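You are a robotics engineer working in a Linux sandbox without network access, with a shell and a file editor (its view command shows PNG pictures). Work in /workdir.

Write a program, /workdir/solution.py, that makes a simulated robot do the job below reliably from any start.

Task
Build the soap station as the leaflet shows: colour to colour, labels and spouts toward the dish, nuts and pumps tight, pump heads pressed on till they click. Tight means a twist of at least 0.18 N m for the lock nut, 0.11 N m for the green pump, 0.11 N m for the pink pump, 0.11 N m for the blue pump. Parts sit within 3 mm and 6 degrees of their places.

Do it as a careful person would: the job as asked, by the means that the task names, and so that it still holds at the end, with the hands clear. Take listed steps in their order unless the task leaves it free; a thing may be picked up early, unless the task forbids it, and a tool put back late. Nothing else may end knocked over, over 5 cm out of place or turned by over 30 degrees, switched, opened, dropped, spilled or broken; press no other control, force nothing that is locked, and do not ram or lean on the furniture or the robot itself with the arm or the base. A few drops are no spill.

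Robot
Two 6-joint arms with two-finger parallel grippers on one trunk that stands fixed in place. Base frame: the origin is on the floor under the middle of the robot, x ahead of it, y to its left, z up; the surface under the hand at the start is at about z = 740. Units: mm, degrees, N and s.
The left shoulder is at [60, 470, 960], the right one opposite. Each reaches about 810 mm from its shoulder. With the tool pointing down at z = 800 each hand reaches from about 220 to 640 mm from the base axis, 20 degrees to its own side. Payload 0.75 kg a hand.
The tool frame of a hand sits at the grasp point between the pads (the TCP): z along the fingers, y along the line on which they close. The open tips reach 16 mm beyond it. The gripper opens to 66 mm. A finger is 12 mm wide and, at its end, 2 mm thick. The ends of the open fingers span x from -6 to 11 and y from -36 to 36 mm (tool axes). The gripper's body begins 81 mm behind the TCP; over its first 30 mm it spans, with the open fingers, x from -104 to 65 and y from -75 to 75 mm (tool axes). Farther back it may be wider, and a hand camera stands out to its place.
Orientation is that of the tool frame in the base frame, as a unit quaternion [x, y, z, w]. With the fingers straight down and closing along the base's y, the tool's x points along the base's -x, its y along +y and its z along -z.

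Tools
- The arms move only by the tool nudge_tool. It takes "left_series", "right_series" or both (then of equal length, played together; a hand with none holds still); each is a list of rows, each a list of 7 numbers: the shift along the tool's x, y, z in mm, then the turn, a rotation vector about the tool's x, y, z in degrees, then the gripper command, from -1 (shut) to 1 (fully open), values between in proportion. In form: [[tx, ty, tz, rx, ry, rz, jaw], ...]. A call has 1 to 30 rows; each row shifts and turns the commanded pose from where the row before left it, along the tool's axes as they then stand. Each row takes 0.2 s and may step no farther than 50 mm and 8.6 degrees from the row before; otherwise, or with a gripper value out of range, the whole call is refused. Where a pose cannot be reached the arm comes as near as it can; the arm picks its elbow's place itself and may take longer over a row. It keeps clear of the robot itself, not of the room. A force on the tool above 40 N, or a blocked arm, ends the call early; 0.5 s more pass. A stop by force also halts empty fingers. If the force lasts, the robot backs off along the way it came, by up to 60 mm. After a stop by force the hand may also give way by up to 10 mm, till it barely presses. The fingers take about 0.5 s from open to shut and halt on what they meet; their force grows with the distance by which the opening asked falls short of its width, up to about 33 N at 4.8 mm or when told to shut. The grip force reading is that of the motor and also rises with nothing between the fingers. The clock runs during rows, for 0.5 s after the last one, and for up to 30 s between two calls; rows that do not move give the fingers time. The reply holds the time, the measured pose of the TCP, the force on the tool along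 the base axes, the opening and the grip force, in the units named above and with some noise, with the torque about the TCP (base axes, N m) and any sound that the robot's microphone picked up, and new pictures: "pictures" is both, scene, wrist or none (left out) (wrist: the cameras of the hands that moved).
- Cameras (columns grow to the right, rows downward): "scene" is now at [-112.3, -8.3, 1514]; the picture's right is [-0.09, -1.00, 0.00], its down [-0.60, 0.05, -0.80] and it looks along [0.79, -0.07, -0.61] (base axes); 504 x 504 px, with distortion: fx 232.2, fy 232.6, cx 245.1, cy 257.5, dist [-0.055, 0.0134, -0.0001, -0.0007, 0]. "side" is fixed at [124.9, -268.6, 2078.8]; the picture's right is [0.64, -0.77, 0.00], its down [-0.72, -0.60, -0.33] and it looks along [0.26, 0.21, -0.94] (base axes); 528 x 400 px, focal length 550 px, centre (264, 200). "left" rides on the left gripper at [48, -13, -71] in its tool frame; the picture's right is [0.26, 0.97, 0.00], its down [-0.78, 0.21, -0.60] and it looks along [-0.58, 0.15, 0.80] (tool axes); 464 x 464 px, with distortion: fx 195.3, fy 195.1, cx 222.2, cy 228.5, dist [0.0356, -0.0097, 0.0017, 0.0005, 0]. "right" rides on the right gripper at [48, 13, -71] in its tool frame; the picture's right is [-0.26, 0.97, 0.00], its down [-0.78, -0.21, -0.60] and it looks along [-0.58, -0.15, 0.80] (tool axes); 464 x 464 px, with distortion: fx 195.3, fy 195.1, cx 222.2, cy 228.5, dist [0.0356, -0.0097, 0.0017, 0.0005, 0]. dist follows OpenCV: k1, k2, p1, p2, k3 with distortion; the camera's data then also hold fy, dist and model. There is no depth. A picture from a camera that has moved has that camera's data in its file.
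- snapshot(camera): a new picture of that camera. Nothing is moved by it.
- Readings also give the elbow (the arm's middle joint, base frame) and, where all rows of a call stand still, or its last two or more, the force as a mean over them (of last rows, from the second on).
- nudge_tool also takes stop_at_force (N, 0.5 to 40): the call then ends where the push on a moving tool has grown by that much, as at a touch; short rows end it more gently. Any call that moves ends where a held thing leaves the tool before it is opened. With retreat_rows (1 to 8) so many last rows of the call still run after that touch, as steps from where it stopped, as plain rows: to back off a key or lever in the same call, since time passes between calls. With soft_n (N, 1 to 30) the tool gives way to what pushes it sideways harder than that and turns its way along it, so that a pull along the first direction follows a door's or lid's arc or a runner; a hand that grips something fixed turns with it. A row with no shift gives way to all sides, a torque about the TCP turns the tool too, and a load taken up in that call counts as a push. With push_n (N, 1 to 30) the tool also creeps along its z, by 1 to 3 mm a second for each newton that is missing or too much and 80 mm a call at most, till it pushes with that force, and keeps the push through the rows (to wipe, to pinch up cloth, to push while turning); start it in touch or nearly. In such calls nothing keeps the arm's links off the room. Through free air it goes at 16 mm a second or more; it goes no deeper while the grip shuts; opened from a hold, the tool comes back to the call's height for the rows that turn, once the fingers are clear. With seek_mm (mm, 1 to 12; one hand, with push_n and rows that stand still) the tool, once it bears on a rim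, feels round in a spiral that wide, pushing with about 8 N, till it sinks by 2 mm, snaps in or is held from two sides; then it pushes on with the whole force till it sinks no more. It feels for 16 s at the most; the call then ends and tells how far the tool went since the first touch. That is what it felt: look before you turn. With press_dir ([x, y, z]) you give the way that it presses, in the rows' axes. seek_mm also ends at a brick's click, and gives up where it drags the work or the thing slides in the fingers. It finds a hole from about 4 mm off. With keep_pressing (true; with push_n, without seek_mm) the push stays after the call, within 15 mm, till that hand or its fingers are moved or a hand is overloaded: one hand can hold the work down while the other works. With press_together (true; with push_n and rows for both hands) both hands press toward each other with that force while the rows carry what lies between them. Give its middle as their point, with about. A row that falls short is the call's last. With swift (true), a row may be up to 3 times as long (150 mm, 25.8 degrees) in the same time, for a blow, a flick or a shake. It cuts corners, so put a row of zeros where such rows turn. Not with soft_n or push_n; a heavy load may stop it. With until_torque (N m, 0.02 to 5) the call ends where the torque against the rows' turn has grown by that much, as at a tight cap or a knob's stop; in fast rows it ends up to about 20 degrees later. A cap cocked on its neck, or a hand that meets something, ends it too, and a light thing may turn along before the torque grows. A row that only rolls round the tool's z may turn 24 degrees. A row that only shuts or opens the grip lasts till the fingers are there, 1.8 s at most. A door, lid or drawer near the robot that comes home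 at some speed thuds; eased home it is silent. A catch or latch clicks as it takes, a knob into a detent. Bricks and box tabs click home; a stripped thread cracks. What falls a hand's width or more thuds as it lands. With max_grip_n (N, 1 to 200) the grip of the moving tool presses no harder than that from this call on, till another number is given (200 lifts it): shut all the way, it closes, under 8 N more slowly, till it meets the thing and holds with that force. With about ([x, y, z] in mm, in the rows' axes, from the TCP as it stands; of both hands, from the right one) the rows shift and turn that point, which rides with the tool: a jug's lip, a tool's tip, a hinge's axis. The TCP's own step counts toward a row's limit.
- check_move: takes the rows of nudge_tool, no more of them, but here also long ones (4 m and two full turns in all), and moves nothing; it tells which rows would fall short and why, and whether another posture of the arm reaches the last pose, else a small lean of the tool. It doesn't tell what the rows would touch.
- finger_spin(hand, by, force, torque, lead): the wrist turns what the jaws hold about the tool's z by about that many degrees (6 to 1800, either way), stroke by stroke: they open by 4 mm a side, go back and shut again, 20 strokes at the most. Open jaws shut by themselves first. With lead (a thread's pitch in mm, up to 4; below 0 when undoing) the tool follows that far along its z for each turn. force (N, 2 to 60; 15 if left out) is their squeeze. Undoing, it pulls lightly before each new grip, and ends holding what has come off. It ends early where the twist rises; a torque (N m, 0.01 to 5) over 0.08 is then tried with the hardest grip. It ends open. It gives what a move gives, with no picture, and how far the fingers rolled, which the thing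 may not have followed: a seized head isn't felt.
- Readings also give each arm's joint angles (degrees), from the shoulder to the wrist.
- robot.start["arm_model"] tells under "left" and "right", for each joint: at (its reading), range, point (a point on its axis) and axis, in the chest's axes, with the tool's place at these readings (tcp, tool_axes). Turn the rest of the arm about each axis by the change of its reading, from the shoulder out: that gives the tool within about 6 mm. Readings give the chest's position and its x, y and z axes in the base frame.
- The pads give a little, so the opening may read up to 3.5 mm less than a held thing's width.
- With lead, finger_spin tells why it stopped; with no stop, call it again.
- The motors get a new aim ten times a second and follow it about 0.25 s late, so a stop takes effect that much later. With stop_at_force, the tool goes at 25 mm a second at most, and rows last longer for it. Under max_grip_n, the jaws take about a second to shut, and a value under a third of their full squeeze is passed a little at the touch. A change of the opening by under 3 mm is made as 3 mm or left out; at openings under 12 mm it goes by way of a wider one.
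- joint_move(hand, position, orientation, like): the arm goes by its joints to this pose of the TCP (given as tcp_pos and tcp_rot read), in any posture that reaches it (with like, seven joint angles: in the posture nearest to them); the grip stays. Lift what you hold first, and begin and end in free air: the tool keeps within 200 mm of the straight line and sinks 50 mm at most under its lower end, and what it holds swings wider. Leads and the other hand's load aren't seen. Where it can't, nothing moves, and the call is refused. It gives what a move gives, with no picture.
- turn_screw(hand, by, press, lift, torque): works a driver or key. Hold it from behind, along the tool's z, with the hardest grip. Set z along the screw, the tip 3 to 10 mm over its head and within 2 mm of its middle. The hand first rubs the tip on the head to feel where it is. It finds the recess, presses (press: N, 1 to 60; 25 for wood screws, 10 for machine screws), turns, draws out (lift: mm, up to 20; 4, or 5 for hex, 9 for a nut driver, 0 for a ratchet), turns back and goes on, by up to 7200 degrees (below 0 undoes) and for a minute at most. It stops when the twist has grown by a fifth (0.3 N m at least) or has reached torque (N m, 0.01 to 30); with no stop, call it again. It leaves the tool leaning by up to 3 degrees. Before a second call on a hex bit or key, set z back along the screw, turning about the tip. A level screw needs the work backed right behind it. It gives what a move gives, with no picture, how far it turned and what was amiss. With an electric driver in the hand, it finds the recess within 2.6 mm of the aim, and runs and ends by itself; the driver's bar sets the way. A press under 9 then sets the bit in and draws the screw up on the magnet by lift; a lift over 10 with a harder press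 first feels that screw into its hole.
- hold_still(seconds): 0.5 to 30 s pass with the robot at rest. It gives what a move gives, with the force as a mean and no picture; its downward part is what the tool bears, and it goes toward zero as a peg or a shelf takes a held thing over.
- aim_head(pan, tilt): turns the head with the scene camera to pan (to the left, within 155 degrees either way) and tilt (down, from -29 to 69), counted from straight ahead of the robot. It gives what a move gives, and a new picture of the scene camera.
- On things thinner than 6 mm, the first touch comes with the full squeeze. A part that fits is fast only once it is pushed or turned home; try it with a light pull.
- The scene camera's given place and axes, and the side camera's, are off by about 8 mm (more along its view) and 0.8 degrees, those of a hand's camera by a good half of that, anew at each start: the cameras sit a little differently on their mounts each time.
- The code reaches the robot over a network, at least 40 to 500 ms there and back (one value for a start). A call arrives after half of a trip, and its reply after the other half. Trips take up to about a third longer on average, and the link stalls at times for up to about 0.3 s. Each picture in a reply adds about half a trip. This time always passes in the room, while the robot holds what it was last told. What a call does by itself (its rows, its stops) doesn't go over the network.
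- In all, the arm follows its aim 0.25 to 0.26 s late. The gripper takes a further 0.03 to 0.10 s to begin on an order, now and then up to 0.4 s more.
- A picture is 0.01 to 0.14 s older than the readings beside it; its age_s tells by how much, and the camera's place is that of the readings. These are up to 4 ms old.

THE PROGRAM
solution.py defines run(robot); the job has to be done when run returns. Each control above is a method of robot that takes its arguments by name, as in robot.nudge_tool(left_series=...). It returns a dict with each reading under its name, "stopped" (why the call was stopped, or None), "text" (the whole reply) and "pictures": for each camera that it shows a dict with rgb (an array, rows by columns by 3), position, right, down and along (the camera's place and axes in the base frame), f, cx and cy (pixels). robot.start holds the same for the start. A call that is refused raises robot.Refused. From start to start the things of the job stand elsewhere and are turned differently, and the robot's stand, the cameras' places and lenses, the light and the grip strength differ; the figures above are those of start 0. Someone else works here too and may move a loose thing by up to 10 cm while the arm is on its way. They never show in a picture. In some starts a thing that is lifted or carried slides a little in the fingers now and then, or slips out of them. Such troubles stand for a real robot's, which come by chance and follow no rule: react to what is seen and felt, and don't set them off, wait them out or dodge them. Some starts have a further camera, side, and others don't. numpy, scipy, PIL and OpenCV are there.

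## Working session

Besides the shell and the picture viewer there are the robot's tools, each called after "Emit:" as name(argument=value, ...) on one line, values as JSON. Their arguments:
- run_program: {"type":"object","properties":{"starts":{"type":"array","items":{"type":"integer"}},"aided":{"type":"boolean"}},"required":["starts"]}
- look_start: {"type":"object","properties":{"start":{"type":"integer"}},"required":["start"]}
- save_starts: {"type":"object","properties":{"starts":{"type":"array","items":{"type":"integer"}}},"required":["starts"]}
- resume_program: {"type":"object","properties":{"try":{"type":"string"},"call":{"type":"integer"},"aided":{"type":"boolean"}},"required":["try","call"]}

Start 0 reads:
time_s: 0.0
left_tcp_pos: [380.0, 286.7, 1007.9]
left_tcp_rot: [0.001, 1.0, 0.005, -0.008]
left_force: [0.0, -0.2, -0.8]
left_ft_torque: [0.0, 0.0, 0.0]
left_grip_width: 66.0
left_grip_force: 0.0
left_joint angles: [29.8, 3.3, 0.0, 96.0, 0.0, 81.8, 29.7]
left_elbow: [126.0, 431.9, 1256.1]
right_tcp_pos: [337.9, -100.2, 1039.5]
right_tcp_rot: [-0.003, 1.0, -0.009, -0.007]
right_force: [-0.3, 0.4, -0.4]
right_ft_torque: [-0.04, -0.03, -0.04]
right_grip_width: 66.0
right_grip_force: 0.0
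right_joint angles: [53.0, 22.1, 0.0, 63.3, 0.1, 95.9, 52.7]
right_elbow: [160.8, -335.9, 1216.1]
chest position: [0.1, 0.1, 960.0]
chest axes: [[1.0, 0.0, 0.0], [0.0, 1.0, 0.0], [0.0, 0.0, 1.0]]
head pan, tilt: [-5.0, 37.3]
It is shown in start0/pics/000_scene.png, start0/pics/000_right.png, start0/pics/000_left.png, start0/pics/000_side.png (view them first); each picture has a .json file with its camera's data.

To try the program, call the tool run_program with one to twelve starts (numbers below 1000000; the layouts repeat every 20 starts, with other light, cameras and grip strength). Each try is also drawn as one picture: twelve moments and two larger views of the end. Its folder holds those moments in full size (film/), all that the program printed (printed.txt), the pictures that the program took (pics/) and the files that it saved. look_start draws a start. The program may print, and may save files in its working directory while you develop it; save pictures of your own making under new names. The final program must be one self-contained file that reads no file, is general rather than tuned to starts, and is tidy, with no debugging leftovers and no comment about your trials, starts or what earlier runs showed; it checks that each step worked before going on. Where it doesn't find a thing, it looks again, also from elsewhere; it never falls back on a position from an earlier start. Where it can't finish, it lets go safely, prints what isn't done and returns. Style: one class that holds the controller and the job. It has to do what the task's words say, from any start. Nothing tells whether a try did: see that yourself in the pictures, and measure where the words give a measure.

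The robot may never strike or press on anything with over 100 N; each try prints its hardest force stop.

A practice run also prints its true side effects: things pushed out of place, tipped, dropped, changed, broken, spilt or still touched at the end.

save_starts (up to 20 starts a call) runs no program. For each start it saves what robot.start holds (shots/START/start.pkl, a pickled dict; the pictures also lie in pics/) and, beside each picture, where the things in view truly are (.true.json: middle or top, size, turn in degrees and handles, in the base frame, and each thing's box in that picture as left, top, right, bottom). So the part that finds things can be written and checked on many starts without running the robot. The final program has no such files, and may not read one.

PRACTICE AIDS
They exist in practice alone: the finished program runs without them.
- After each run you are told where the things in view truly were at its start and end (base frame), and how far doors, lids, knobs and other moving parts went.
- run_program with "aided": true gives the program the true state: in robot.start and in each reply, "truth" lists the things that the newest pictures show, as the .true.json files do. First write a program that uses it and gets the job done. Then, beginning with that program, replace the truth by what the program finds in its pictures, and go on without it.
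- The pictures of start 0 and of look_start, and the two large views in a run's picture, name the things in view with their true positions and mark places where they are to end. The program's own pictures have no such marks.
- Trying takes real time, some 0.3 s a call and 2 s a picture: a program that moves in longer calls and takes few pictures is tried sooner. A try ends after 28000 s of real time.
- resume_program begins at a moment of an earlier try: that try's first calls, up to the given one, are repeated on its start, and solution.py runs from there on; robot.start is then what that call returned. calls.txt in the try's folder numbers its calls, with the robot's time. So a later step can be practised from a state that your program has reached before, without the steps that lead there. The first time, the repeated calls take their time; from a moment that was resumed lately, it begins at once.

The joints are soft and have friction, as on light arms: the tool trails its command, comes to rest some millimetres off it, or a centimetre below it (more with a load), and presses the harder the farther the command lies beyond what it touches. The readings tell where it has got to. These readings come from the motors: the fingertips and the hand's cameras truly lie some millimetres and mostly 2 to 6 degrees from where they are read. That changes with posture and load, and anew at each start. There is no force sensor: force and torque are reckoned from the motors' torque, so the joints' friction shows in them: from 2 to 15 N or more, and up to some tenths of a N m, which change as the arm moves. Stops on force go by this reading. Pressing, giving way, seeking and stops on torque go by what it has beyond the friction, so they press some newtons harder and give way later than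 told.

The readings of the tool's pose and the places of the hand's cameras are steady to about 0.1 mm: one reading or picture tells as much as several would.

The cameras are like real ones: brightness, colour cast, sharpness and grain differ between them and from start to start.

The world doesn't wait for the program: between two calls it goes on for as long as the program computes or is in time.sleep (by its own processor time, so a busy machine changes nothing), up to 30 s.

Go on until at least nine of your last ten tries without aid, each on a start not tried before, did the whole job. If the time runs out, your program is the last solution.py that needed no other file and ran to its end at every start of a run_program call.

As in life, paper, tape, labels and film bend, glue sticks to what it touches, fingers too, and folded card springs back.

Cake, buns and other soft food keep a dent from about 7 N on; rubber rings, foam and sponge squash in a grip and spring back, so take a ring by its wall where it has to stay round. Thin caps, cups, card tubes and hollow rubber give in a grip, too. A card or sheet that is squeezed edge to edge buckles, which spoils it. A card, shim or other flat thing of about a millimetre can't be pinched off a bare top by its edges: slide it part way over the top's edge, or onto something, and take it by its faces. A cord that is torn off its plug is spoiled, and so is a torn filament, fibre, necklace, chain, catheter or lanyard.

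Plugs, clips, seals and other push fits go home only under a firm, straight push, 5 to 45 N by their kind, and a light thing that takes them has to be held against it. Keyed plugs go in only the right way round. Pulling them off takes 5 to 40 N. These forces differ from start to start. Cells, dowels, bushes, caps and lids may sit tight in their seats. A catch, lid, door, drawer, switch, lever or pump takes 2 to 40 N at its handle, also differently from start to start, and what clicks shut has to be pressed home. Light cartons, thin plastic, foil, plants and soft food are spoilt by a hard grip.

```bash
cd /workdir; ls -laR . | head -50; cat start0/pics/*.json; nproc; free -g; python3 -c "import cv2, scipy, numpy; print(cv2.__version__, scipy.__version__, numpy.__version__)"; pip list 2>/dev/null
```

```text
.:
total 16
drwxr-xr-x  4 agent agent 4096 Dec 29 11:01 .
drwxr-xr-x 22 root  root  4096 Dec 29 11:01 ..
drwxr-xr-x  2 agent agent 4096 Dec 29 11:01 pics
drwxr-xr-x  3 agent agent 4096 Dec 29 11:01 start0

./pics:
total 8
drwxr-xr-x 2 agent agent 4096 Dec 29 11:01 .
drwxr-xr-x 4 agent agent 4096 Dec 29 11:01 ..

./start0:
total 12
drwxr-xr-x 3 agent agent 4096 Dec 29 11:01 .
drwxr-xr-x 4 agent agent 4096 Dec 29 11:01 ..
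drwxr-xr-x 2 agent agent 4096 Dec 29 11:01 pics

./start0/pics:
total 1336
drwxr-xr-x 2 agent agent   4096 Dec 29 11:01 .
drwxr-xr-x 3 agent agent   4096 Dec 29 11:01 ..
-rw-r--r-- 1 agent agent    272 Jan  1  1970 000_left.json
-rw-r--r-- 1 agent agent 273254 Jan  1  1970 000_left.png
-rw-r--r-- 1 agent agent    274 Jan  1  1970 000_right.json
-rw-r--r-- 1 agent agent 336087 Jan  1  1970 000_right.png
-rw-r--r-- 1 agent agent    274 Jan  1  1970 000_scene.json
-rw-r--r-- 1 agent agent 385310 Jan  1  1970 000_scene.png
-rw-r--r-- 1 agent agent    197 Jan  1  1970 000_side.json
-rw-r--r-- 1 agent agent 336585 Jan  1  1970 000_side.png
{"position": [332.7, 271.9, 1079.8], "right": [-0.2551, 0.9668, 0.014], "down": [0.7849, 0.1986, 0.5868], "along": [0.5645, 0.1608, -0.8096], "f": 195.3, "cx": 222.2, "cy": 228.5, "fy": 195.1, "dist": [0.0356, -0.0097, 0.0017, 0.0005, 0], "model": "radial", "age_s": 0.13}{"position": [289.6, -86.8, 1111.2], "right": [0.2509, 0.9678, -0.0207], "down": [0.785, -0.1909, 0.5894], "along": [0.5665, -0.1641, -0.8076], "f": 195.3, "cx": 222.2, "cy": 228.5, "fy": 195.1, "dist": [0.0356, -0.0097, 0.0017, 0.0005, 0], "model": "radial", "age_s": 0.13}{"position": [-112.3, -8.3, 1514.0], "right": [-0.0866, -0.9962, 0.0], "down": [-0.6044, 0.0525, -0.795], "along": [0.792, -0.0688, -0.6066], "f": 232.2, "cx": 245.1, "cy": 257.5, "fy": 232.6, "dist": [-0.055, 0.0134, -0.0001, -0.0007, 0], "model": "radial", "age_s": 0.116}{"position": [124.9, -268.6, 2078.8], "right": [0.6397, -0.7687, 0.0], "down": [-0.7243, -0.6027, -0.3349], "along": [0.2574, 0.2142, -0.9422], "f": 549.5, "cx": 264.0, "cy": 200.0, "age_s": 0.127}2
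               total        used        free      shared  buff/cache   available
Mem:               3           0           3           0           0           3
Swap:              0           0           0
4.12.0 1.16.1 2.3.5
```

View /workdir/start0/pics/000_scene.png

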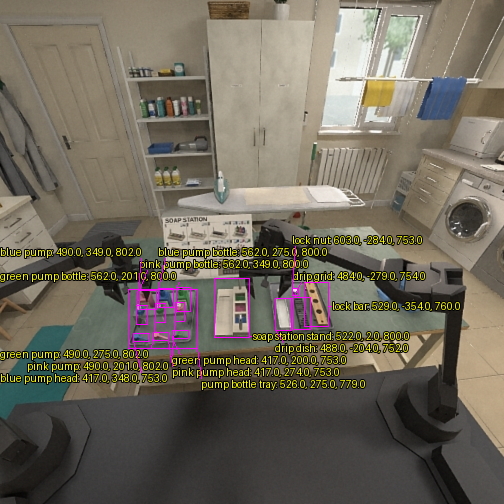

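View /workdir/start0/pics/000_right.png

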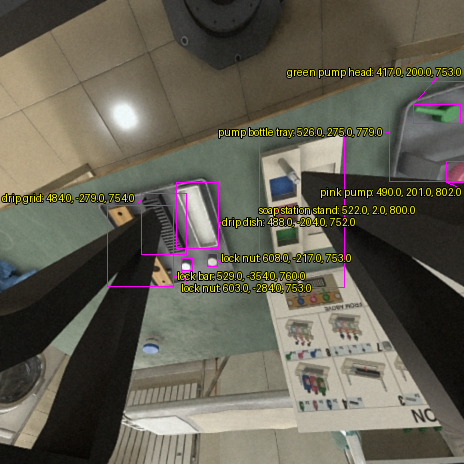

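View /workdir/start0/pics/000_left.png

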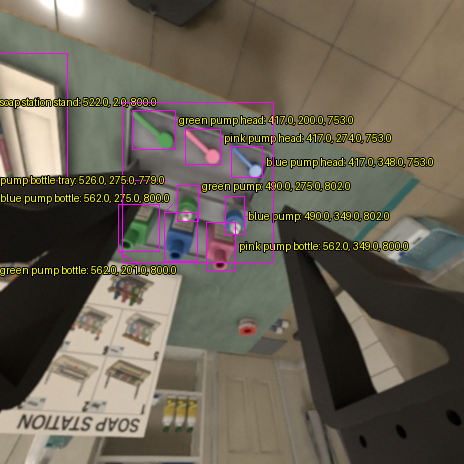

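View /workdir/start0/pics/000_side.png

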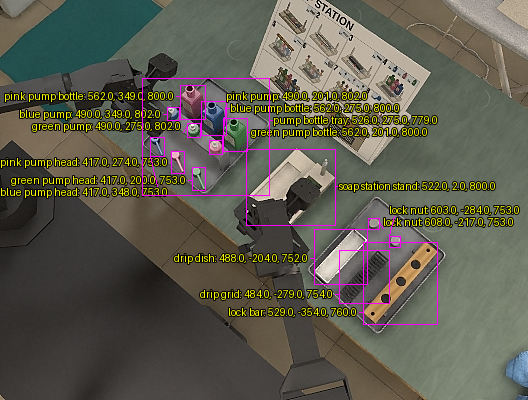

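Emit:
save_starts(starts=[0,1,2,3,4,5,6,7,8,9,10,11,12,13,14,15,16,17,18,19])

```text
shots/0: start.pkl, pics/000_scene.true.json, pics/000_right.true.json, pics/000_left.true.json, pics/000_side.true.json
shots/1: start.pkl, pics/000_scene.true.json, pics/000_right.true.json, pics/000_left.true.json, pics/000_side.true.json
shots/2: start.pkl, pics/000_scene.true.json, pics/000_right.true.json, pics/000_left.true.json, pics/000_side.true.json
shots/3: start.pkl, pics/000_scene.true.json, pics/000_right.true.json, pics/000_left.true.json, pics/000_side.true.json
shots/4: start.pkl, pics/000_scene.true.json, pics/000_right.true.json, pics/000_left.true.json, pics/000_side.true.json
shots/5: start.pkl, pics/000_scene.true.json, pics/000_right.true.json, pics/000_left.true.json, pics/000_side.true.json
shots/6: start.pkl, pics/000_scene.true.json, pics/000_right.true.json, pics/000_left.true.json, pics/000_side.true.json
shots/7: start.pkl, pics/000_scene.true.json, pics/000_right.true.json, pics/000_left.true.json, pics/000_side.true.json
shots/8: start.pkl, pics/000_scene.true.json, pics/000_right.true.json, pics/000_left.true.json, pics/000_side.true.json
shots/9: start.pkl, pics/000_scene.true.json, pics/000_right.true.json, pics/000_left.true.json, pics/000_side.true.json
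shots/10: start.pkl, pics/000_scene.true.json, pics/000_right.true.json, pics/000_left.true.json, pics/000_side.true.json
shots/11: start.pkl, pics/000_scene.true.json, pics/000_right.true.json, pics/000_left.true.json, pics/000_side.true.json
shots/12: start.pkl, pics/000_scene.true.json, pics/000_right.true.json, pics/000_left.true.json, pics/000_side.true.json
shots/13: start.pkl, pics/000_scene.true.json, pics/000_right.true.json, pics/000_left.true.json, pics/000_side.true.json
shots/14: start.pkl, pics/000_scene.true.json, pics/000_right.true.json, pics/000_left.true.json, pics/000_side.true.json
shots/15: start.pkl, pics/000_scene.true.json, pics/000_right.true.json, pics/000_left.true.json, pics/000_side.true.json
shots/16: start.pkl, pics/000_scene.true.json, pics/000_right.true.json, pics/000_left.true.json, pics/000_side.true.json
shots/17: start.pkl, pics/000_scene.true.json, pics/000_right.true.json, pics/000_left.true.json, pics/000_side.true.json
shots/18: start.pkl, pics/000_scene.true.json, pics/000_right.true.json, pics/000_left.true.json, pics/000_side.true.json
shots/19: start.pkl, pics/000_scene.true.json, pics/000_right.true.json, pics/000_left.true.json, pics/000_side.true.json
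```

```bash
cd /workdir; ls shots/0 shots/0/pics; cat shots/0/pics/000_side.true.json; echo; python3 -c "
import pickle
d=pickle.load(open('shots/0/start.pkl','rb'))
for k,v in d.items():
    if k=='pictures':
        for c,p in v.items(): print(c,{a:(b if a!='rgb' else b.shape) for a,b in p.items()})
    else: print(k,repr(v))
"
```

```text
shots/0:
pics
start.pkl

shots/0/pics:
000_left.json
000_left.png
000_left.true.json
000_right.json
000_right.png
000_right.true.json
000_scene.json
000_scene.png
000_scene.true.json
000_side.json
000_side.png
000_side.true.json
{"time_s": 0.0, "things": [{"name": "soap station stand", "centre": [522.0, 2.0, 800.0], "size": [240.0, 130.0, 119.0], "yaw": 177.0, "tilt": 0, "foot_top_z": [740.0, 859.0], "box": [246, 149, 335, 225]}, {"name": "drip dish", "centre": [488.0, -204.0, 752.0], "size": [150.0, 44.0, 16.0], "yaw": -4.0, "tilt": 0, "foot_top_z": [744.0, 760.0], "box": [314, 229, 367, 284]}, {"name": "drip grid", "centre": [484.0, -279.0, 754.0], "size": [142.0, 36.0, 21.0], "yaw": -4.0, "tilt": 0, "foot_top_z": [744.0, 765.0], "box": [339, 250, 389, 303]}, {"name": "lock bar", "centre": [529.0, -354.0, 760.0], "size": [238.0, 38.0, 8.0], "yaw": -4.0, "tilt": 0, "foot_top_z": [756.0, 764.0], "box": [363, 242, 437, 324]}, {"name": "green pump bottle", "centre": [562.0, 201.0, 800.0], "size": [44.0, 44.0, 112.0], "yaw": -90.0, "tilt": 0, "foot_top_z": [744.0, 856.0], "box": [223, 118, 247, 151]}, {"name": "pink pump bottle", "centre": [562.0, 349.0, 800.0], "size": [44.0, 44.0, 112.0], "yaw": -90.0, "tilt": 0, "foot_top_z": [744.0, 856.0], "box": [180, 85, 205, 119]}, {"name": "blue pump bottle", "centre": [562.0, 275.0, 800.0], "size": [44.0, 44.0, 112.0], "yaw": -90.0, "tilt": 0, "foot_top_z": [744.0, 856.0], "box": [201, 101,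 226, 135]}, {"name": "lock nut", "centre": [608.0, -217.0, 753.0], "size": [25.0, 25.0, 19.0], "yaw": -94.0, "tilt": 0, "foot_top_z": [744.0, 763.0], "box": [368, 218, 379, 229]}, {"name": "lock nut", "centre": [603.0, -284.0, 753.0], "size": [25.0, 25.0, 19.0], "yaw": -94.0, "tilt": 0, "foot_top_z": [744.0, 763.0], "box": [389, 236, 400, 247]}, {"name": "green pump", "centre": [490.0, 275.0, 802.0], "size": [30.0, 30.0, 108.0], "yaw": -90.0, "tilt": 0, "foot_top_z": [748.0, 856.0], "box": [187, 123, 200, 137]}, {"name": "green pump head", "centre": [417.0, 200.0, 753.0], "size": [23.0, 66.0, 18.0], "yaw": -25.0, "tilt": 0, "foot_top_z": [744.0, 762.0], "box": [192, 167, 205, 190]}, {"name": "pink pump", "centre": [490.0, 201.0, 802.0], "size": [30.0, 30.0, 108.0], "yaw": -90.0, "tilt": 0, "foot_top_z": [748.0, 856.0], "box": [209, 140, 222, 154]}, {"name": "pink pump head", "centre": [417.0, 274.0, 753.0], "size": [23.0, 66.0, 18.0], "yaw": -25.0, "tilt": 0, "foot_top_z": [744.0, 762.0], "box": [171, 151, 184, 173]}, {"name": "blue pump", "centre": [490.0, 349.0, 802.0], "size": [30.0, 30.0, 108.0], "yaw": -90.0, "tilt": 0, "foot_top_z": [748.0, 856.0], "box": [167, 107, 179, 120]}, {"name": "blue pump head", "centre": [417.0, 348.0, 753.0], "size": [23.0, 66.0, 18.0], "yaw": -25.0, "tilt": 0, "foot_top_z": [744.0, 762.0], "box": [150, 137, 164, 156]}, {"name": "pump bottle tray", "centre": [526.0, 275.0, 779.0], "size": [228.0, 268.0, 78.0], "yaw": -90.0, "tilt": 0, "foot_top_z": [740.0, 818.0], "box": [142, 78, 269, 195]}]}
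stopped None
text 'time_s: 0.0\nleft_tcp_pos: [380.0, 286.7, 1007.9]\nleft_tcp_rot: [0.001, 1.0, 0.005, -0.008]\nleft_force: [0.0, -0.2, -0.8]\nleft_ft_torque: [0.0, 0.0, 0.0]\nleft_grip_width: 66.0\nleft_grip_force: 0.0\nleft_joint angles: [29.8, 3.3, 0.0, 96.0, 0.0, 81.8, 29.7]\nleft_elbow: [126.0, 431.9, 1256.1]\nright_tcp_pos: [337.9, -100.2, 1039.5]\nright_tcp_rot: [-0.003, 1.0, -0.009, -0.007]\nright_force: [-0.3, 0.4, -0.4]\nright_ft_torque: [-0.04, -0.03, -0.04]\nright_grip_width: 66.0\nright_grip_force: 0.0\nright_joint angles: [53.0, 22.1, 0.0, 63.3, 0.1, 95.9, 52.7]\nright_elbow: [160.8, -335.9, 1216.1]\nchest position: [0.1, 0.1, 960.0]\nchest axes: [[1.0, 0.0, 0.0], [0.0, 1.0, 0.0], [0.0, 0.0, 1.0]]\nhead pan, tilt: [-5.0, 37.3]'
time_s 0.0
left_tcp_pos [380.0, 286.7, 1007.9]
left_tcp_rot [0.001, 1.0, 0.005, -0.008]
left_force [0.0, -0.2, -0.8]
left_ft_torque [0.0, 0.0, 0.0]
left_grip_width 66.0
left_grip_force 0.0
left_joint angles [29.8, 3.3, 0.0, 96.0, 0.0, 81.8, 29.7]
left_elbow [126.0, 431.9, 1256.1]
right_tcp_pos [337.9, -100.2, 1039.5]
right_tcp_rot [-0.003, 1.0, -0.009, -0.007]
right_force [-0.3, 0.4, -0.4]
right_ft_torque [-0.04, -0.03, -0.04]
right_grip_width 66.0
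right_grip_force 0.0
right_joint angles [53.0, 22.1, 0.0, 63.3, 0.1, 95.9, 52.7]
right_elbow [160.8, -335.9, 1216.1]
chest position [0.1, 0.1, 960.0]
chest axes [[1.0, 0.0, 0.0], [0.0, 1.0, 0.0], [0.0, 0.0, 1.0]]
head pan, tilt [-5.0, 37.3]
scene {'position': array([-112.3,   -8.3, 1514. ]), 'right': array([-0.0866, -0.9962,  0.    ]), 'down': array([-0.6044,  0.0525, -0.795 ]), 'along': array([ 0.792 , -0.0688, -0.6066]), 'f': 232.2, 'cx': 245.1, 'cy': 257.5, 'fy': 232.6, 'dist': array([-0.055 ,  0.0134, -0.0001, -0.0007,  0.    ]), 'model': 'radial', 'age_s': 0.116, 'rgb': (504, 504, 3)}
right {'position': array([ 289.6,  -86.8, 1111.2]), 'right': array([ 0.2509,  0.9678, -0.0207]), 'down': array([ 0.785 , -0.1909,  0.5894]), 'along': array([ 0.5665, -0.1641, -0.8076]), 'f': 195.3, 'cx': 222.2, 'cy': 228.5, 'fy': 195.1, 'dist': array([ 0.0356, -0.0097,  0.0017,  0.0005,  0.    ]), 'model': 'radial', 'age_s': 0.13, 'rgb': (464, 464, 3)}
left {'position': array([ 332.7,  271.9, 1079.8]), 'right': array([-0.2551,  0.9668,  0.014 ]), 'down': array([0.7849, 0.1986, 0.5868]), 'along': array([ 0.5645,  0.1608, -0.8096]), 'f': 195.3, 'cx': 222.2, 'cy': 228.5, 'fy': 195.1, 'dist': array([ 0.0356, -0.0097,  0.0017,  0.0005,  0.    ]), 'model': 'radial', 'age_s': 0.13, 'rgb': (464, 464, 3)}
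side {'position': array([ 124.9, -268.6, 2078.8]), 'right': array([ 0.6397, -0.7687,  0.    ]), 'down': array([-0.7243, -0.6027, -0.3349]), 'along': array([ 0.2574,  0.2142, -0.9422]), 'f': 549.5, 'cx': 264.0, 'cy': 200.0, 'age_s': 0.127, 'rgb': (400, 528, 3)}
arm_model {'left': {'at': [29.83, 3.27, 0.01, 96.03, 0.0, 81.82, 29.72], 'range': [[-175.0, 175.0], [-104.0, 70.0], [0.0, 0.0], [2.0, 178.0], [-175.0, 175.0], [-105.0, 126.0], [-175.0, 175.0]], 'point': [[60.0, 470.0, -48.1], [60.0, 470.0, 0.0], [60.0, 470.0, 0.0], [126.4, 431.9, 296.1], [297.6, 333.8, 263.8], [383.2, 284.7, 247.6], [381.5, 285.7, 142.9]], 'axis': [[0.0, 0.0, -1.0], [0.4974, 0.8675, 0.0], [0.0, 0.0, 0.0], [0.4974, 0.8675, 0.0], [-0.8561, 0.4908, 0.1616], [0.4974, 0.8675, 0.0], [0.017, -0.0097, 0.9998]], 'slides': [False, False, False, False, False, False, False], 'tcp': [379.9, 286.6, 47.9], 'tool_axes': [[-0.9999, 0.001, 0.0162], [0.0012, 1.0, 0.0097], [-0.0162, 0.0097, -0.9998]]}, 'right': {'at': [53.04, 22.11, 0.0, 63.34, 0.08, 95.92, 52.73], 'range': [[-175.0, 175.0], [-104.0, 70.0], [0.0, 0.0], [2.0, 178.0], [-175.0, 175.0], [-105.0, 126.0], [-175.0, 175.0]], 'point': [[60.0, -470.0, -48.0], [60.0, -470.0, 0.0], [60.0, -470.0, 0.0], [161.1, -335.7, 255.5], [280.9, -176.4, 271.4], [340.8, -96.7, 279.3], [339.2, -98.6, 174.6]], 'axis': [[0.0, 0.0, 1.0], [-0.7991, 0.6012, 0.0], [0.0, 0.0, 0.0], [-0.7991, 0.6012, 0.0], [0.5993, 0.7966, 0.0793], [-0.7992, 0.6011, 0.0014], [-0.0155, -0.0182, -0.9997]], 'slides': [False, False, False, False, False, False, False], 'tcp': [337.8, -100.3, 79.6], 'tool_axes': [[-0.9999, -0.0047, 0.0148], [-0.005, 0.9998, -0.0182], [-0.0147, -0.0182, -0.9997]]}}
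```

```bash
cd /workdir; mkdir -p v; cat > tools.py <<'E'
import pickle, json, glob, numpy as np, cv2
def load(s): return pickle.load(open(f'/workdir/shots/{s}/start.pkl','rb'))
def truth(s):
    T={}
    for f in sorted(glob.glob(f'/workdir/shots/{s}/pics/*.true.json')):
        for t in json.load(open(f))['things']:
            k=(t['name'],tuple(t['centre']))
            T[k]=t
    return list(T.values())
def save(name,rgb,k=1):
    im=cv2.resize(rgb,None,fx=k,fy=k,interpolation=cv2.INTER_CUBIC) if k!=1 else rgb
    cv2.imwrite('/workdir/v/'+name+'.png',im[...,::-1] if im.ndim==3 else im)
E
python3 -c "
from tools import *
for s in range(20):
    d=load(s)
    print(s,list(d['pictures']),d['left_tcp_pos'],d['right_tcp_pos'],d['head pan, tilt'],d['chest position'], d['pictures']['scene']['position'], d['pictures']['left']['f'],d['pictures']['left']['rgb'].shape)
    for t in truth(s): print('    ',t['name'],t['centre'],t['size'],t['yaw'],t['tilt'],t['foot_top_z'])
" > v/all.txt; head -100 v/all.txt; grep -v '^ ' v/all.txt
python3 -c "
from tools import *
d=load(0)
save('a',d['pictures']['side']['rgb'][:340,130:460],3)
save('b',d['pictures']['right']['rgb'],2.2)
save('c',d['pictures']['left']['rgb'],2.2)
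save('d',d['pictures']['scene']['rgb'][200:370,110:350],4)
"
```

```text
0 ['scene', 'right', 'left', 'side'] [380.0, 286.7, 1007.9] [337.9, -100.2, 1039.5] [-5.0, 37.3] [0.1, 0.1, 960.0] [-112.3   -8.3 1514. ] 195.3 (464, 464, 3)
     soap station stand [522.0, 2.0, 800.0] [240.0, 130.0, 119.0] 177.0 0 [740.0, 859.0]
     drip dish [488.0, -204.0, 752.0] [150.0, 44.0, 16.0] -4.0 0 [744.0, 760.0]
     drip grid [484.0, -279.0, 754.0] [142.0, 36.0, 21.0] -4.0 0 [744.0, 765.0]
     lock bar [529.0, -354.0, 760.0] [238.0, 38.0, 8.0] -4.0 0 [756.0, 764.0]
     green pump bottle [562.0, 201.0, 800.0] [44.0, 44.0, 112.0] -90.0 0 [744.0, 856.0]
     pink pump bottle [562.0, 349.0, 800.0] [44.0, 44.0, 112.0] -90.0 0 [744.0, 856.0]
     blue pump bottle [562.0, 275.0, 800.0] [44.0, 44.0, 112.0] -90.0 0 [744.0, 856.0]
     lock nut [608.0, -217.0, 753.0] [25.0, 25.0, 19.0] -94.0 0 [744.0, 763.0]
     lock nut [603.0, -284.0, 753.0] [25.0, 25.0, 19.0] -94.0 0 [744.0, 763.0]
     green pump [490.0, 275.0, 802.0] [30.0, 30.0, 108.0] -90.0 0 [748.0, 856.0]
     green pump head [417.0, 200.0, 753.0] [23.0, 66.0, 18.0] -25.0 0 [744.0, 762.0]
     pink pump [490.0, 201.0, 802.0] [30.0, 30.0, 108.0] -90.0 0 [748.0, 856.0]
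     pink pump head [417.0, 274.0, 753.0] [23.0, 66.0, 18.0] -25.0 0 [744.0, 762.0]
     blue pump [490.0, 349.0, 802.0] [30.0, 30.0, 108.0] -90.0 0 [748.0, 856.0]
     blue pump head [417.0, 348.0, 753.0] [23.0, 66.0, 18.0] -25.0 0 [744.0, 762.0]
     pump bottle tray [526.0, 275.0, 779.0] [228.0, 268.0, 78.0] -90.0 0 [740.0, 818.0]
1 ['scene', 'right', 'left', 'side'] [357.3, 292.0, 1072.7] [287.3, 2.5, 1038.0] [11.4, 56.0] [0.0, 0.1, 959.8] [-131.7   15.3 1485.6] 195.3 (464, 464, 3)
     soap station stand [408.0, 61.0, 800.0] [240.0, 130.0, 119.0] -34.0 0 [740.0, 859.0]
     drip dish [376.0, -150.0, 752.0] [150.0, 44.0, 16.0] 0.0 0 [744.0, 760.0]
     drip grid [376.0, -225.0, 754.0] [142.0, 36.0, 21.0] 0.0 0 [744.0, 765.0]
     lock bar [426.0, -297.0, 760.0] [238.0, 38.0, 8.0] 0.0 0 [756.0, 764.0]
     green pump bottle [462.0, 251.0, 800.0] [44.0, 44.0, 112.0] -90.0 0 [744.0, 856.0]
     pink pump bottle [496.0, 390.0, 800.0] [44.0, 44.0, 112.0] -95.0 0 [744.0, 856.0]
     blue pump bottle [462.0, 325.0, 800.0] [44.0, 44.0, 112.0] -90.0 0 [744.0, 856.0]
     lock nut [496.0, -155.0, 753.0] [25.0, 25.0, 19.0] -90.0 0 [744.0, 763.0]
     lock nut [496.0, -223.0, 753.0] [25.0, 25.0, 19.0] -90.0 0 [744.0, 763.0]
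     green pump [390.0, 325.0, 802.0] [30.0, 30.0, 108.0] -90.0 0 [748.0, 856.0]
     green pump head [317.0, 250.0, 753.0] [23.0, 66.0, 18.0] -25.0 0 [744.0, 762.0]
     pink pump [390.0, 251.0, 802.0] [30.0, 30.0, 108.0] -90.0 0 [748.0, 856.0]
     pink pump head [317.0, 324.0, 753.0] [23.0, 66.0, 18.0] -25.0 0 [744.0, 762.0]
     blue pump [422.0, 433.0, 761.0] [30.0, 30.0, 108.0] 75.0 101 [736.0, 786.0]
     blue pump head [317.0, 398.0, 753.0] [23.0, 66.0, 18.0] -25.0 0 [744.0, 762.0]
     pump bottle tray [426.0, 325.0, 779.0] [228.0, 268.0, 78.0] -90.0 0 [740.0, 818.0]
2 ['scene', 'right', 'left', 'side'] [327.5, 353.9, 989.7] [350.4, -4.7, 956.1] [13.2, 50.4] [-0.1, 0.1, 960.1] [-125.9   18.9 1493.6] 195.3 (464, 464, 3)
     soap station stand [485.0, 81.0, 800.0] [240.0, 130.0, 119.0] 13.0 0 [740.0, 859.0]
     drip dish [423.0, -99.0, 752.0] [150.0, 44.0, 16.0] 0.0 0 [744.0, 760.0]
     drip grid [423.0, -174.0, 754.0] [142.0, 36.0, 21.0] 0.0 0 [744.0, 765.0]
     lock bar [473.0, -246.0, 760.0] [238.0, 38.0, 8.0] 0.0 0 [756.0, 764.0]
     green pump bottle [512.0, 301.0, 800.0] [44.0, 44.0, 112.0] -90.0 0 [744.0, 856.0]
     pink pump bottle [554.0, 454.0, 800.0] [44.0, 44.0, 112.0] 177.0 0 [744.0, 856.0]
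     blue pump bottle [512.0, 375.0, 800.0] [44.0, 44.0, 112.0] -90.0 0 [744.0, 856.0]
     lock nut [543.0, -104.0, 753.0] [25.0, 25.0, 19.0] -90.0 0 [744.0, 763.0]
     lock nut [529.0, -171.0, 753.0] [25.0, 25.0, 19.0] 37.0 0 [744.0, 763.0]
     green pump [440.0, 375.0, 802.0] [30.0, 30.0, 108.0] -90.0 0 [748.0, 856.0]
     green pump head [367.0, 300.0, 753.0] [23.0, 66.0, 18.0] -25.0 0 [744.0, 762.0]
     pink pump [440.0, 301.0, 802.0] [30.0, 30.0, 108.0] -90.0 0 [748.0, 856.0]
     pink pump head [367.0, 374.0, 753.0] [23.0, 66.0, 18.0] -25.0 0 [744.0, 762.0]
     blue pump [568.0, 383.0, 759.0] [30.0, 30.0, 108.0] 73.0 90 [744.0, 774.0]
     blue pump head [367.0, 448.0, 753.0] [23.0, 66.0, 18.0] -25.0 0 [744.0, 762.0]
     pump bottle tray [476.0, 375.0, 779.0] [228.0, 268.0, 78.0] -90.0 0 [740.0, 818.0]
3 ['scene', 'right', 'left', 'side'] [406.5, 348.6, 992.3] [343.1, -77.3, 991.4] [4.5, 46.2] [-0.0, -0.1, 960.1] [-119.6    7.  1499.8] 195.3 (464, 464, 3)
     soap station stand [581.0, 72.0, 800.0] [240.0, 130.0, 119.0] -2.0 0 [740.0, 859.0]
     drip dish [526.0, -150.0, 752.0] [150.0, 44.0, 16.0] 0.0 0 [744.0, 760.0]
     drip grid [526.0, -225.0, 754.0] [142.0, 36.0, 21.0] 0.0 0 [744.0, 765.0]
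     lock bar [576.0, -297.0, 760.0] [238.0, 38.0, 8.0] 0.0 0 [756.0, 764.0]
     green pump bottle [612.0, 251.0, 800.0] [44.0, 44.0, 112.0] -90.0 0 [744.0, 856.0]
     pink pump bottle [633.0, 401.0, 800.0] [44.0, 44.0, 112.0] -176.0 0 [744.0, 856.0]
     blue pump bottle [612.0, 325.0, 800.0] [44.0, 44.0, 112.0] -90.0 0 [744.0, 856.0]
     lock nut [646.0, -155.0, 753.0] [25.0, 25.0, 19.0] -90.0 0 [744.0, 763.0]
     lock nut [652.0, -205.0, 753.0] [25.0, 25.0, 19.0] -132.0 0 [744.0, 763.0]
     green pump [540.0, 325.0, 802.0] [30.0, 30.0, 108.0] -90.0 0 [748.0, 856.0]
     green pump head [467.0, 250.0, 753.0] [23.0, 66.0, 18.0] -25.0 0 [744.0, 762.0]
     pink pump [540.0, 251.0, 802.0] [30.0, 30.0, 108.0] -90.0 0 [748.0, 856.0]
     pink pump head [467.0, 324.0, 753.0] [23.0, 66.0, 18.0] -25.0 0 [744.0, 762.0]
     blue pump [540.0, 399.0, 802.0] [30.0, 30.0, 108.0] -90.0 0 [748.0, 856.0]
     blue pump head [467.0, 398.0, 753.0] [23.0, 66.0, 18.0] -25.0 0 [744.0, 762.0]
     pump bottle tray [576.0, 325.0, 779.0] [228.0, 268.0, 78.0] -90.0 0 [740.0, 818.0]
4 ['scene', 'right', 'left', 'side'] [369.2, 448.6, 990.0] [283.2, 39.5, 956.0] [17.7, 52.5] [0.1, -0.2, 960.0] [-129.8   24.6 1490.5] 195.3 (464, 464, 3)
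     soap station stand [436.0, 143.0, 800.0] [240.0, 130.0, 119.0] 26.0 0 [740.0, 859.0]
     drip dish [376.0, -50.0, 752.0] [150.0, 44.0, 16.0] 0.0 0 [744.0, 760.0]
     drip grid [376.0, -125.0, 754.0] [142.0, 36.0, 21.0] 0.0 0 [744.0, 765.0]
     lock bar [426.0, -197.0, 760.0] [238.0, 38.0, 8.0] 0.0 0 [756.0, 764.0]
     green pump bottle [462.0, 351.0, 800.0] [44.0, 44.0, 112.0] -90.0 0 [744.0, 856.0]
     pink pump bottle [462.0, 499.0, 800.0] [44.0, 44.0, 112.0] -90.0 0 [744.0, 856.0]
     blue pump bottle [462.0, 425.0, 800.0] [44.0, 44.0, 112.0] -90.0 0 [744.0, 856.0]
     lock nut [516.0, -58.0, 753.0] [25.0, 25.0, 19.0] 120.0 0 [744.0, 763.0]
     lock nut [496.0, -123.0, 753.0] [25.0, 25.0, 19.0] -90.0 0 [744.0, 763.0]
     green pump [390.0, 425.0, 802.0] [30.0, 30.0, 108.0] -90.0 0 [748.0, 856.0]
     green pump head [317.0, 350.0, 753.0] [23.0, 66.0, 18.0] -25.0 0 [744.0, 762.0]
     pink pump [390.0, 351.0, 802.0] [30.0, 30.0, 108.0] -90.0 0 [748.0, 856.0]
     pink pump head [317.0, 424.0, 753.0] [23.0, 66.0, 18.0] -25.0 0 [744.0, 762.0]
     blue pump [390.0, 499.0, 802.0] [30.0, 30.0, 108.0] -90.0 0 [748.0, 856.0]
     blue pump head [317.0, 498.0, 753.0] [23.0, 66.0, 18.0] -25.0 0 [744.0, 762.0]
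     pump bottle tray [426.0, 425.0, 779.0] [228.0, 268.0, 78.0] -90.0 0 [740.0, 818.0]
5 ['scene', 'right', 'left', 'side'] [423.9, 413.6, 990.5] [350.4, -22.6, 956.4] [5.5, 52.1] [-0.0, -0.1, 959.9] [-126.     7.9 1491. ] 195.3 (464, 464, 3)
     soap station stand [433.0, 87.0, 800.0] [240.0, 130.0, 119.0] 142.0 0 [740.0, 859.0]
     drip dish [361.0, -102.0, 752.0] [150.0, 44.0, 16.0] 1.0 0 [744.0, 760.0]
     drip grid [363.0, -177.0, 754.0] [142.0, 36.0, 21.0] 1.0 0 [744.0, 765.0]
     lock bar [414.0, -248.0, 760.0] [238.0, 38.0, 8.0] 1.0 0 [756.0, 764.0]
     green pump bottle [462.0, 301.0, 800.0] [44.0, 44.0, 112.0] -90.0 0 [744.0, 856.0]
     pink pump bottle [462.0, 449.0, 800.0] [44.0, 44.0, 112.0] -90.0 0 [744.0, 856.0]
     blue pump bottle [499.0, 367.0, 800.0] [44.0, 44.0, 112.0] 134.0 0 [744.0, 856.0]
     lock nut [501.0, -97.0, 753.0] [25.0, 25.0, 19.0] 31.0 0 [744.0, 763.0]
     lock nut [461.0, -169.0, 753.0] [25.0, 25.0, 19.0] -179.0 0 [744.0, 763.0]
     green pump [390.0, 375.0, 802.0] [30.0, 30.0, 108.0] -90.0 0 [748.0, 856.0]
     green pump head [317.0, 300.0, 753.0] [23.0, 66.0, 18.0] -25.0 0 [744.0, 762.0]
     pink pump [390.0, 301.0, 802.0] [30.0, 30.0, 108.0] -90.0 0 [748.0, 856.0]
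     pink pump head [317.0, 374.0, 753.0] [23.0, 66.0, 18.0] -25.0 0 [744.0, 762.0]
     blue pump [390.0, 449.0, 802.0] [30.0, 30.0, 108.0] -90.0 0 [748.0, 856.0]
0 ['scene', 'right', 'left', 'side'] [380.0, 286.7, 1007.9] [337.9, -100.2, 1039.5] [-5.0, 37.3] [0.1, 0.1, 960.0] [-112.3   -8.3 1514. ] 195.3 (464, 464, 3)
1 ['scene', 'right', 'left', 'side'] [357.3, 292.0, 1072.7] [287.3, 2.5, 1038.0] [11.4, 56.0] [0.0, 0.1, 959.8] [-131.7   15.3 1485.6] 195.3 (464, 464, 3)
2 ['scene', 'right', 'left', 'side'] [327.5, 353.9, 989.7] [350.4, -4.7, 956.1] [13.2, 50.4] [-0.1, 0.1, 960.1] [-125.9   18.9 1493.6] 195.3 (464, 464, 3)
3 ['scene', 'right', 'left', 'side'] [406.5, 348.6, 992.3] [343.1, -77.3, 991.4] [4.5, 46.2] [-0.0, -0.1, 960.1] [-119.6    7.  1499.8] 195.3 (464, 464, 3)
4 ['scene', 'right', 'left', 'side'] [369.2, 448.6, 990.0] [283.2, 39.5, 956.0] [17.7, 52.5] [0.1, -0.2, 960.0] [-129.8   24.6 1490.5] 195.3 (464, 464, 3)
5 ['scene', 'right', 'left', 'side'] [423.9, 413.6, 990.5] [350.4, -22.6, 956.4] [5.5, 52.1] [-0.0, -0.1, 959.9] [-126.     7.9 1491. ] 195.3 (464, 464, 3)
6 ['scene', 'right', 'left', 'side'] [328.2, 439.0, 1060.9] [350.1, -15.4, 956.9] [11.2, 55.6] [0.0, -0.0, 960.1] [-131.1   15.  1486.2] 195.3 (464, 464, 3)
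7 ['scene', 'right', 'left', 'side'] [333.3, 348.4, 987.5] [349.6, -35.2, 998.5] [13.6, 53.2] [-0.0, 0.0, 960.1] [-129.1   18.8 1489.5] 195.3 (464, 464, 3)
8 ['scene', 'right', 'left', 'side'] [238.8, 785.4, 1036.6] [350.7, -20.1, 994.5] [5.4, 48.4] [-0.1, 0.1, 959.9] [-122.     8.  1496.4] 195.3 (464, 464, 3)
9 ['scene', 'right', 'left', 'side'] [350.4, 228.9, 1072.2] [345.5, -68.1, 988.0] [-4.4, 54.6] [0.2, -0.0, 959.9] [-128.7   -6.  1487.6] 195.3 (464, 464, 3)
10 ['scene', 'right', 'left', 'side'] [299.4, 376.3, 1046.4] [287.3, 1.2, 1041.0] [18.8, 57.3] [-0.1, 0.1, 960.1] [-135.6   24.2 1484. ] 195.3 (464, 464, 3)
11 ['scene', 'right', 'left', 'side'] [379.2, 367.1, 1004.4] [348.9, -37.5, 983.1] [8.8, 55.4] [0.1, 0.1, 959.9] [-130.3   11.9 1486.5] 195.3 (464, 464, 3)
12 ['scene', 'right', 'left', 'side'] [372.5, 381.5, 1012.8] [349.3, -32.8, 955.9] [9.1, 58.2] [-0.1, -0.1, 959.9] [-133.8   11.8 1482.7] 195.3 (464, 464, 3)
13 ['scene', 'right', 'left', 'side'] [311.0, 169.5, 1049.7] [280.3, -67.1, 1077.1] [-0.6, 50.3] [0.0, 0.0, 960.1] [-1.2360e+02 -8.0000e-01  1.4937e+03] 195.3 (464, 464, 3)
14 ['scene', 'right', 'left', 'side'] [367.2, 200.4, 1037.2] [338.3, -98.0, 1025.7] [-0.7, 57.7] [0.0, 0.1, 960.1] [-1.3220e+02 -9.0000e-01  1.4835e+03] 195.3 (464, 464, 3)
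15 ['scene', 'right', 'left', 'side'] [447.9, 378.0, 1049.6] [350.2, -19.1, 957.1] [1.4, 41.7] [-0.0, 0.0, 960.0] [-115.3    2.3 1506.8] 195.3 (464, 464, 3)
16 ['scene', 'right', 'left', 'side'] [352.6, 452.8, 1064.0] [286.0, 16.4, 956.7] [15.1, 47.2] [-0.1, -0.0, 960.1] [-123.5   22.4 1498.2] 195.3 (464, 464, 3)
17 ['scene', 'right', 'left', 'side'] [345.5, 235.5, 1085.9] [280.2, -68.6, 1053.8] [0.9, 36.4] [-0.1, -0.0, 960.1] [-1.1130e+02  1.5000e+00  1.5155e+03] 195.3 (464, 464, 3)
18 ['scene', 'right', 'left', 'side'] [455.7, 388.0, 1027.5] [350.3, -15.7, 956.4] [2.5, 53.1] [-0.2, 0.1, 960.0] [-126.8    3.5 1489.6] 195.3 (464, 464, 3)
19 ['scene', 'right', 'left', 'side'] [414.1, 333.8, 1050.2] [344.5, -70.1, 988.2] [8.0, 61.9] [-0.1, -0.0, 960.0] [-138.3    9.7 1478.1] 195.3 (464, 464, 3)
```

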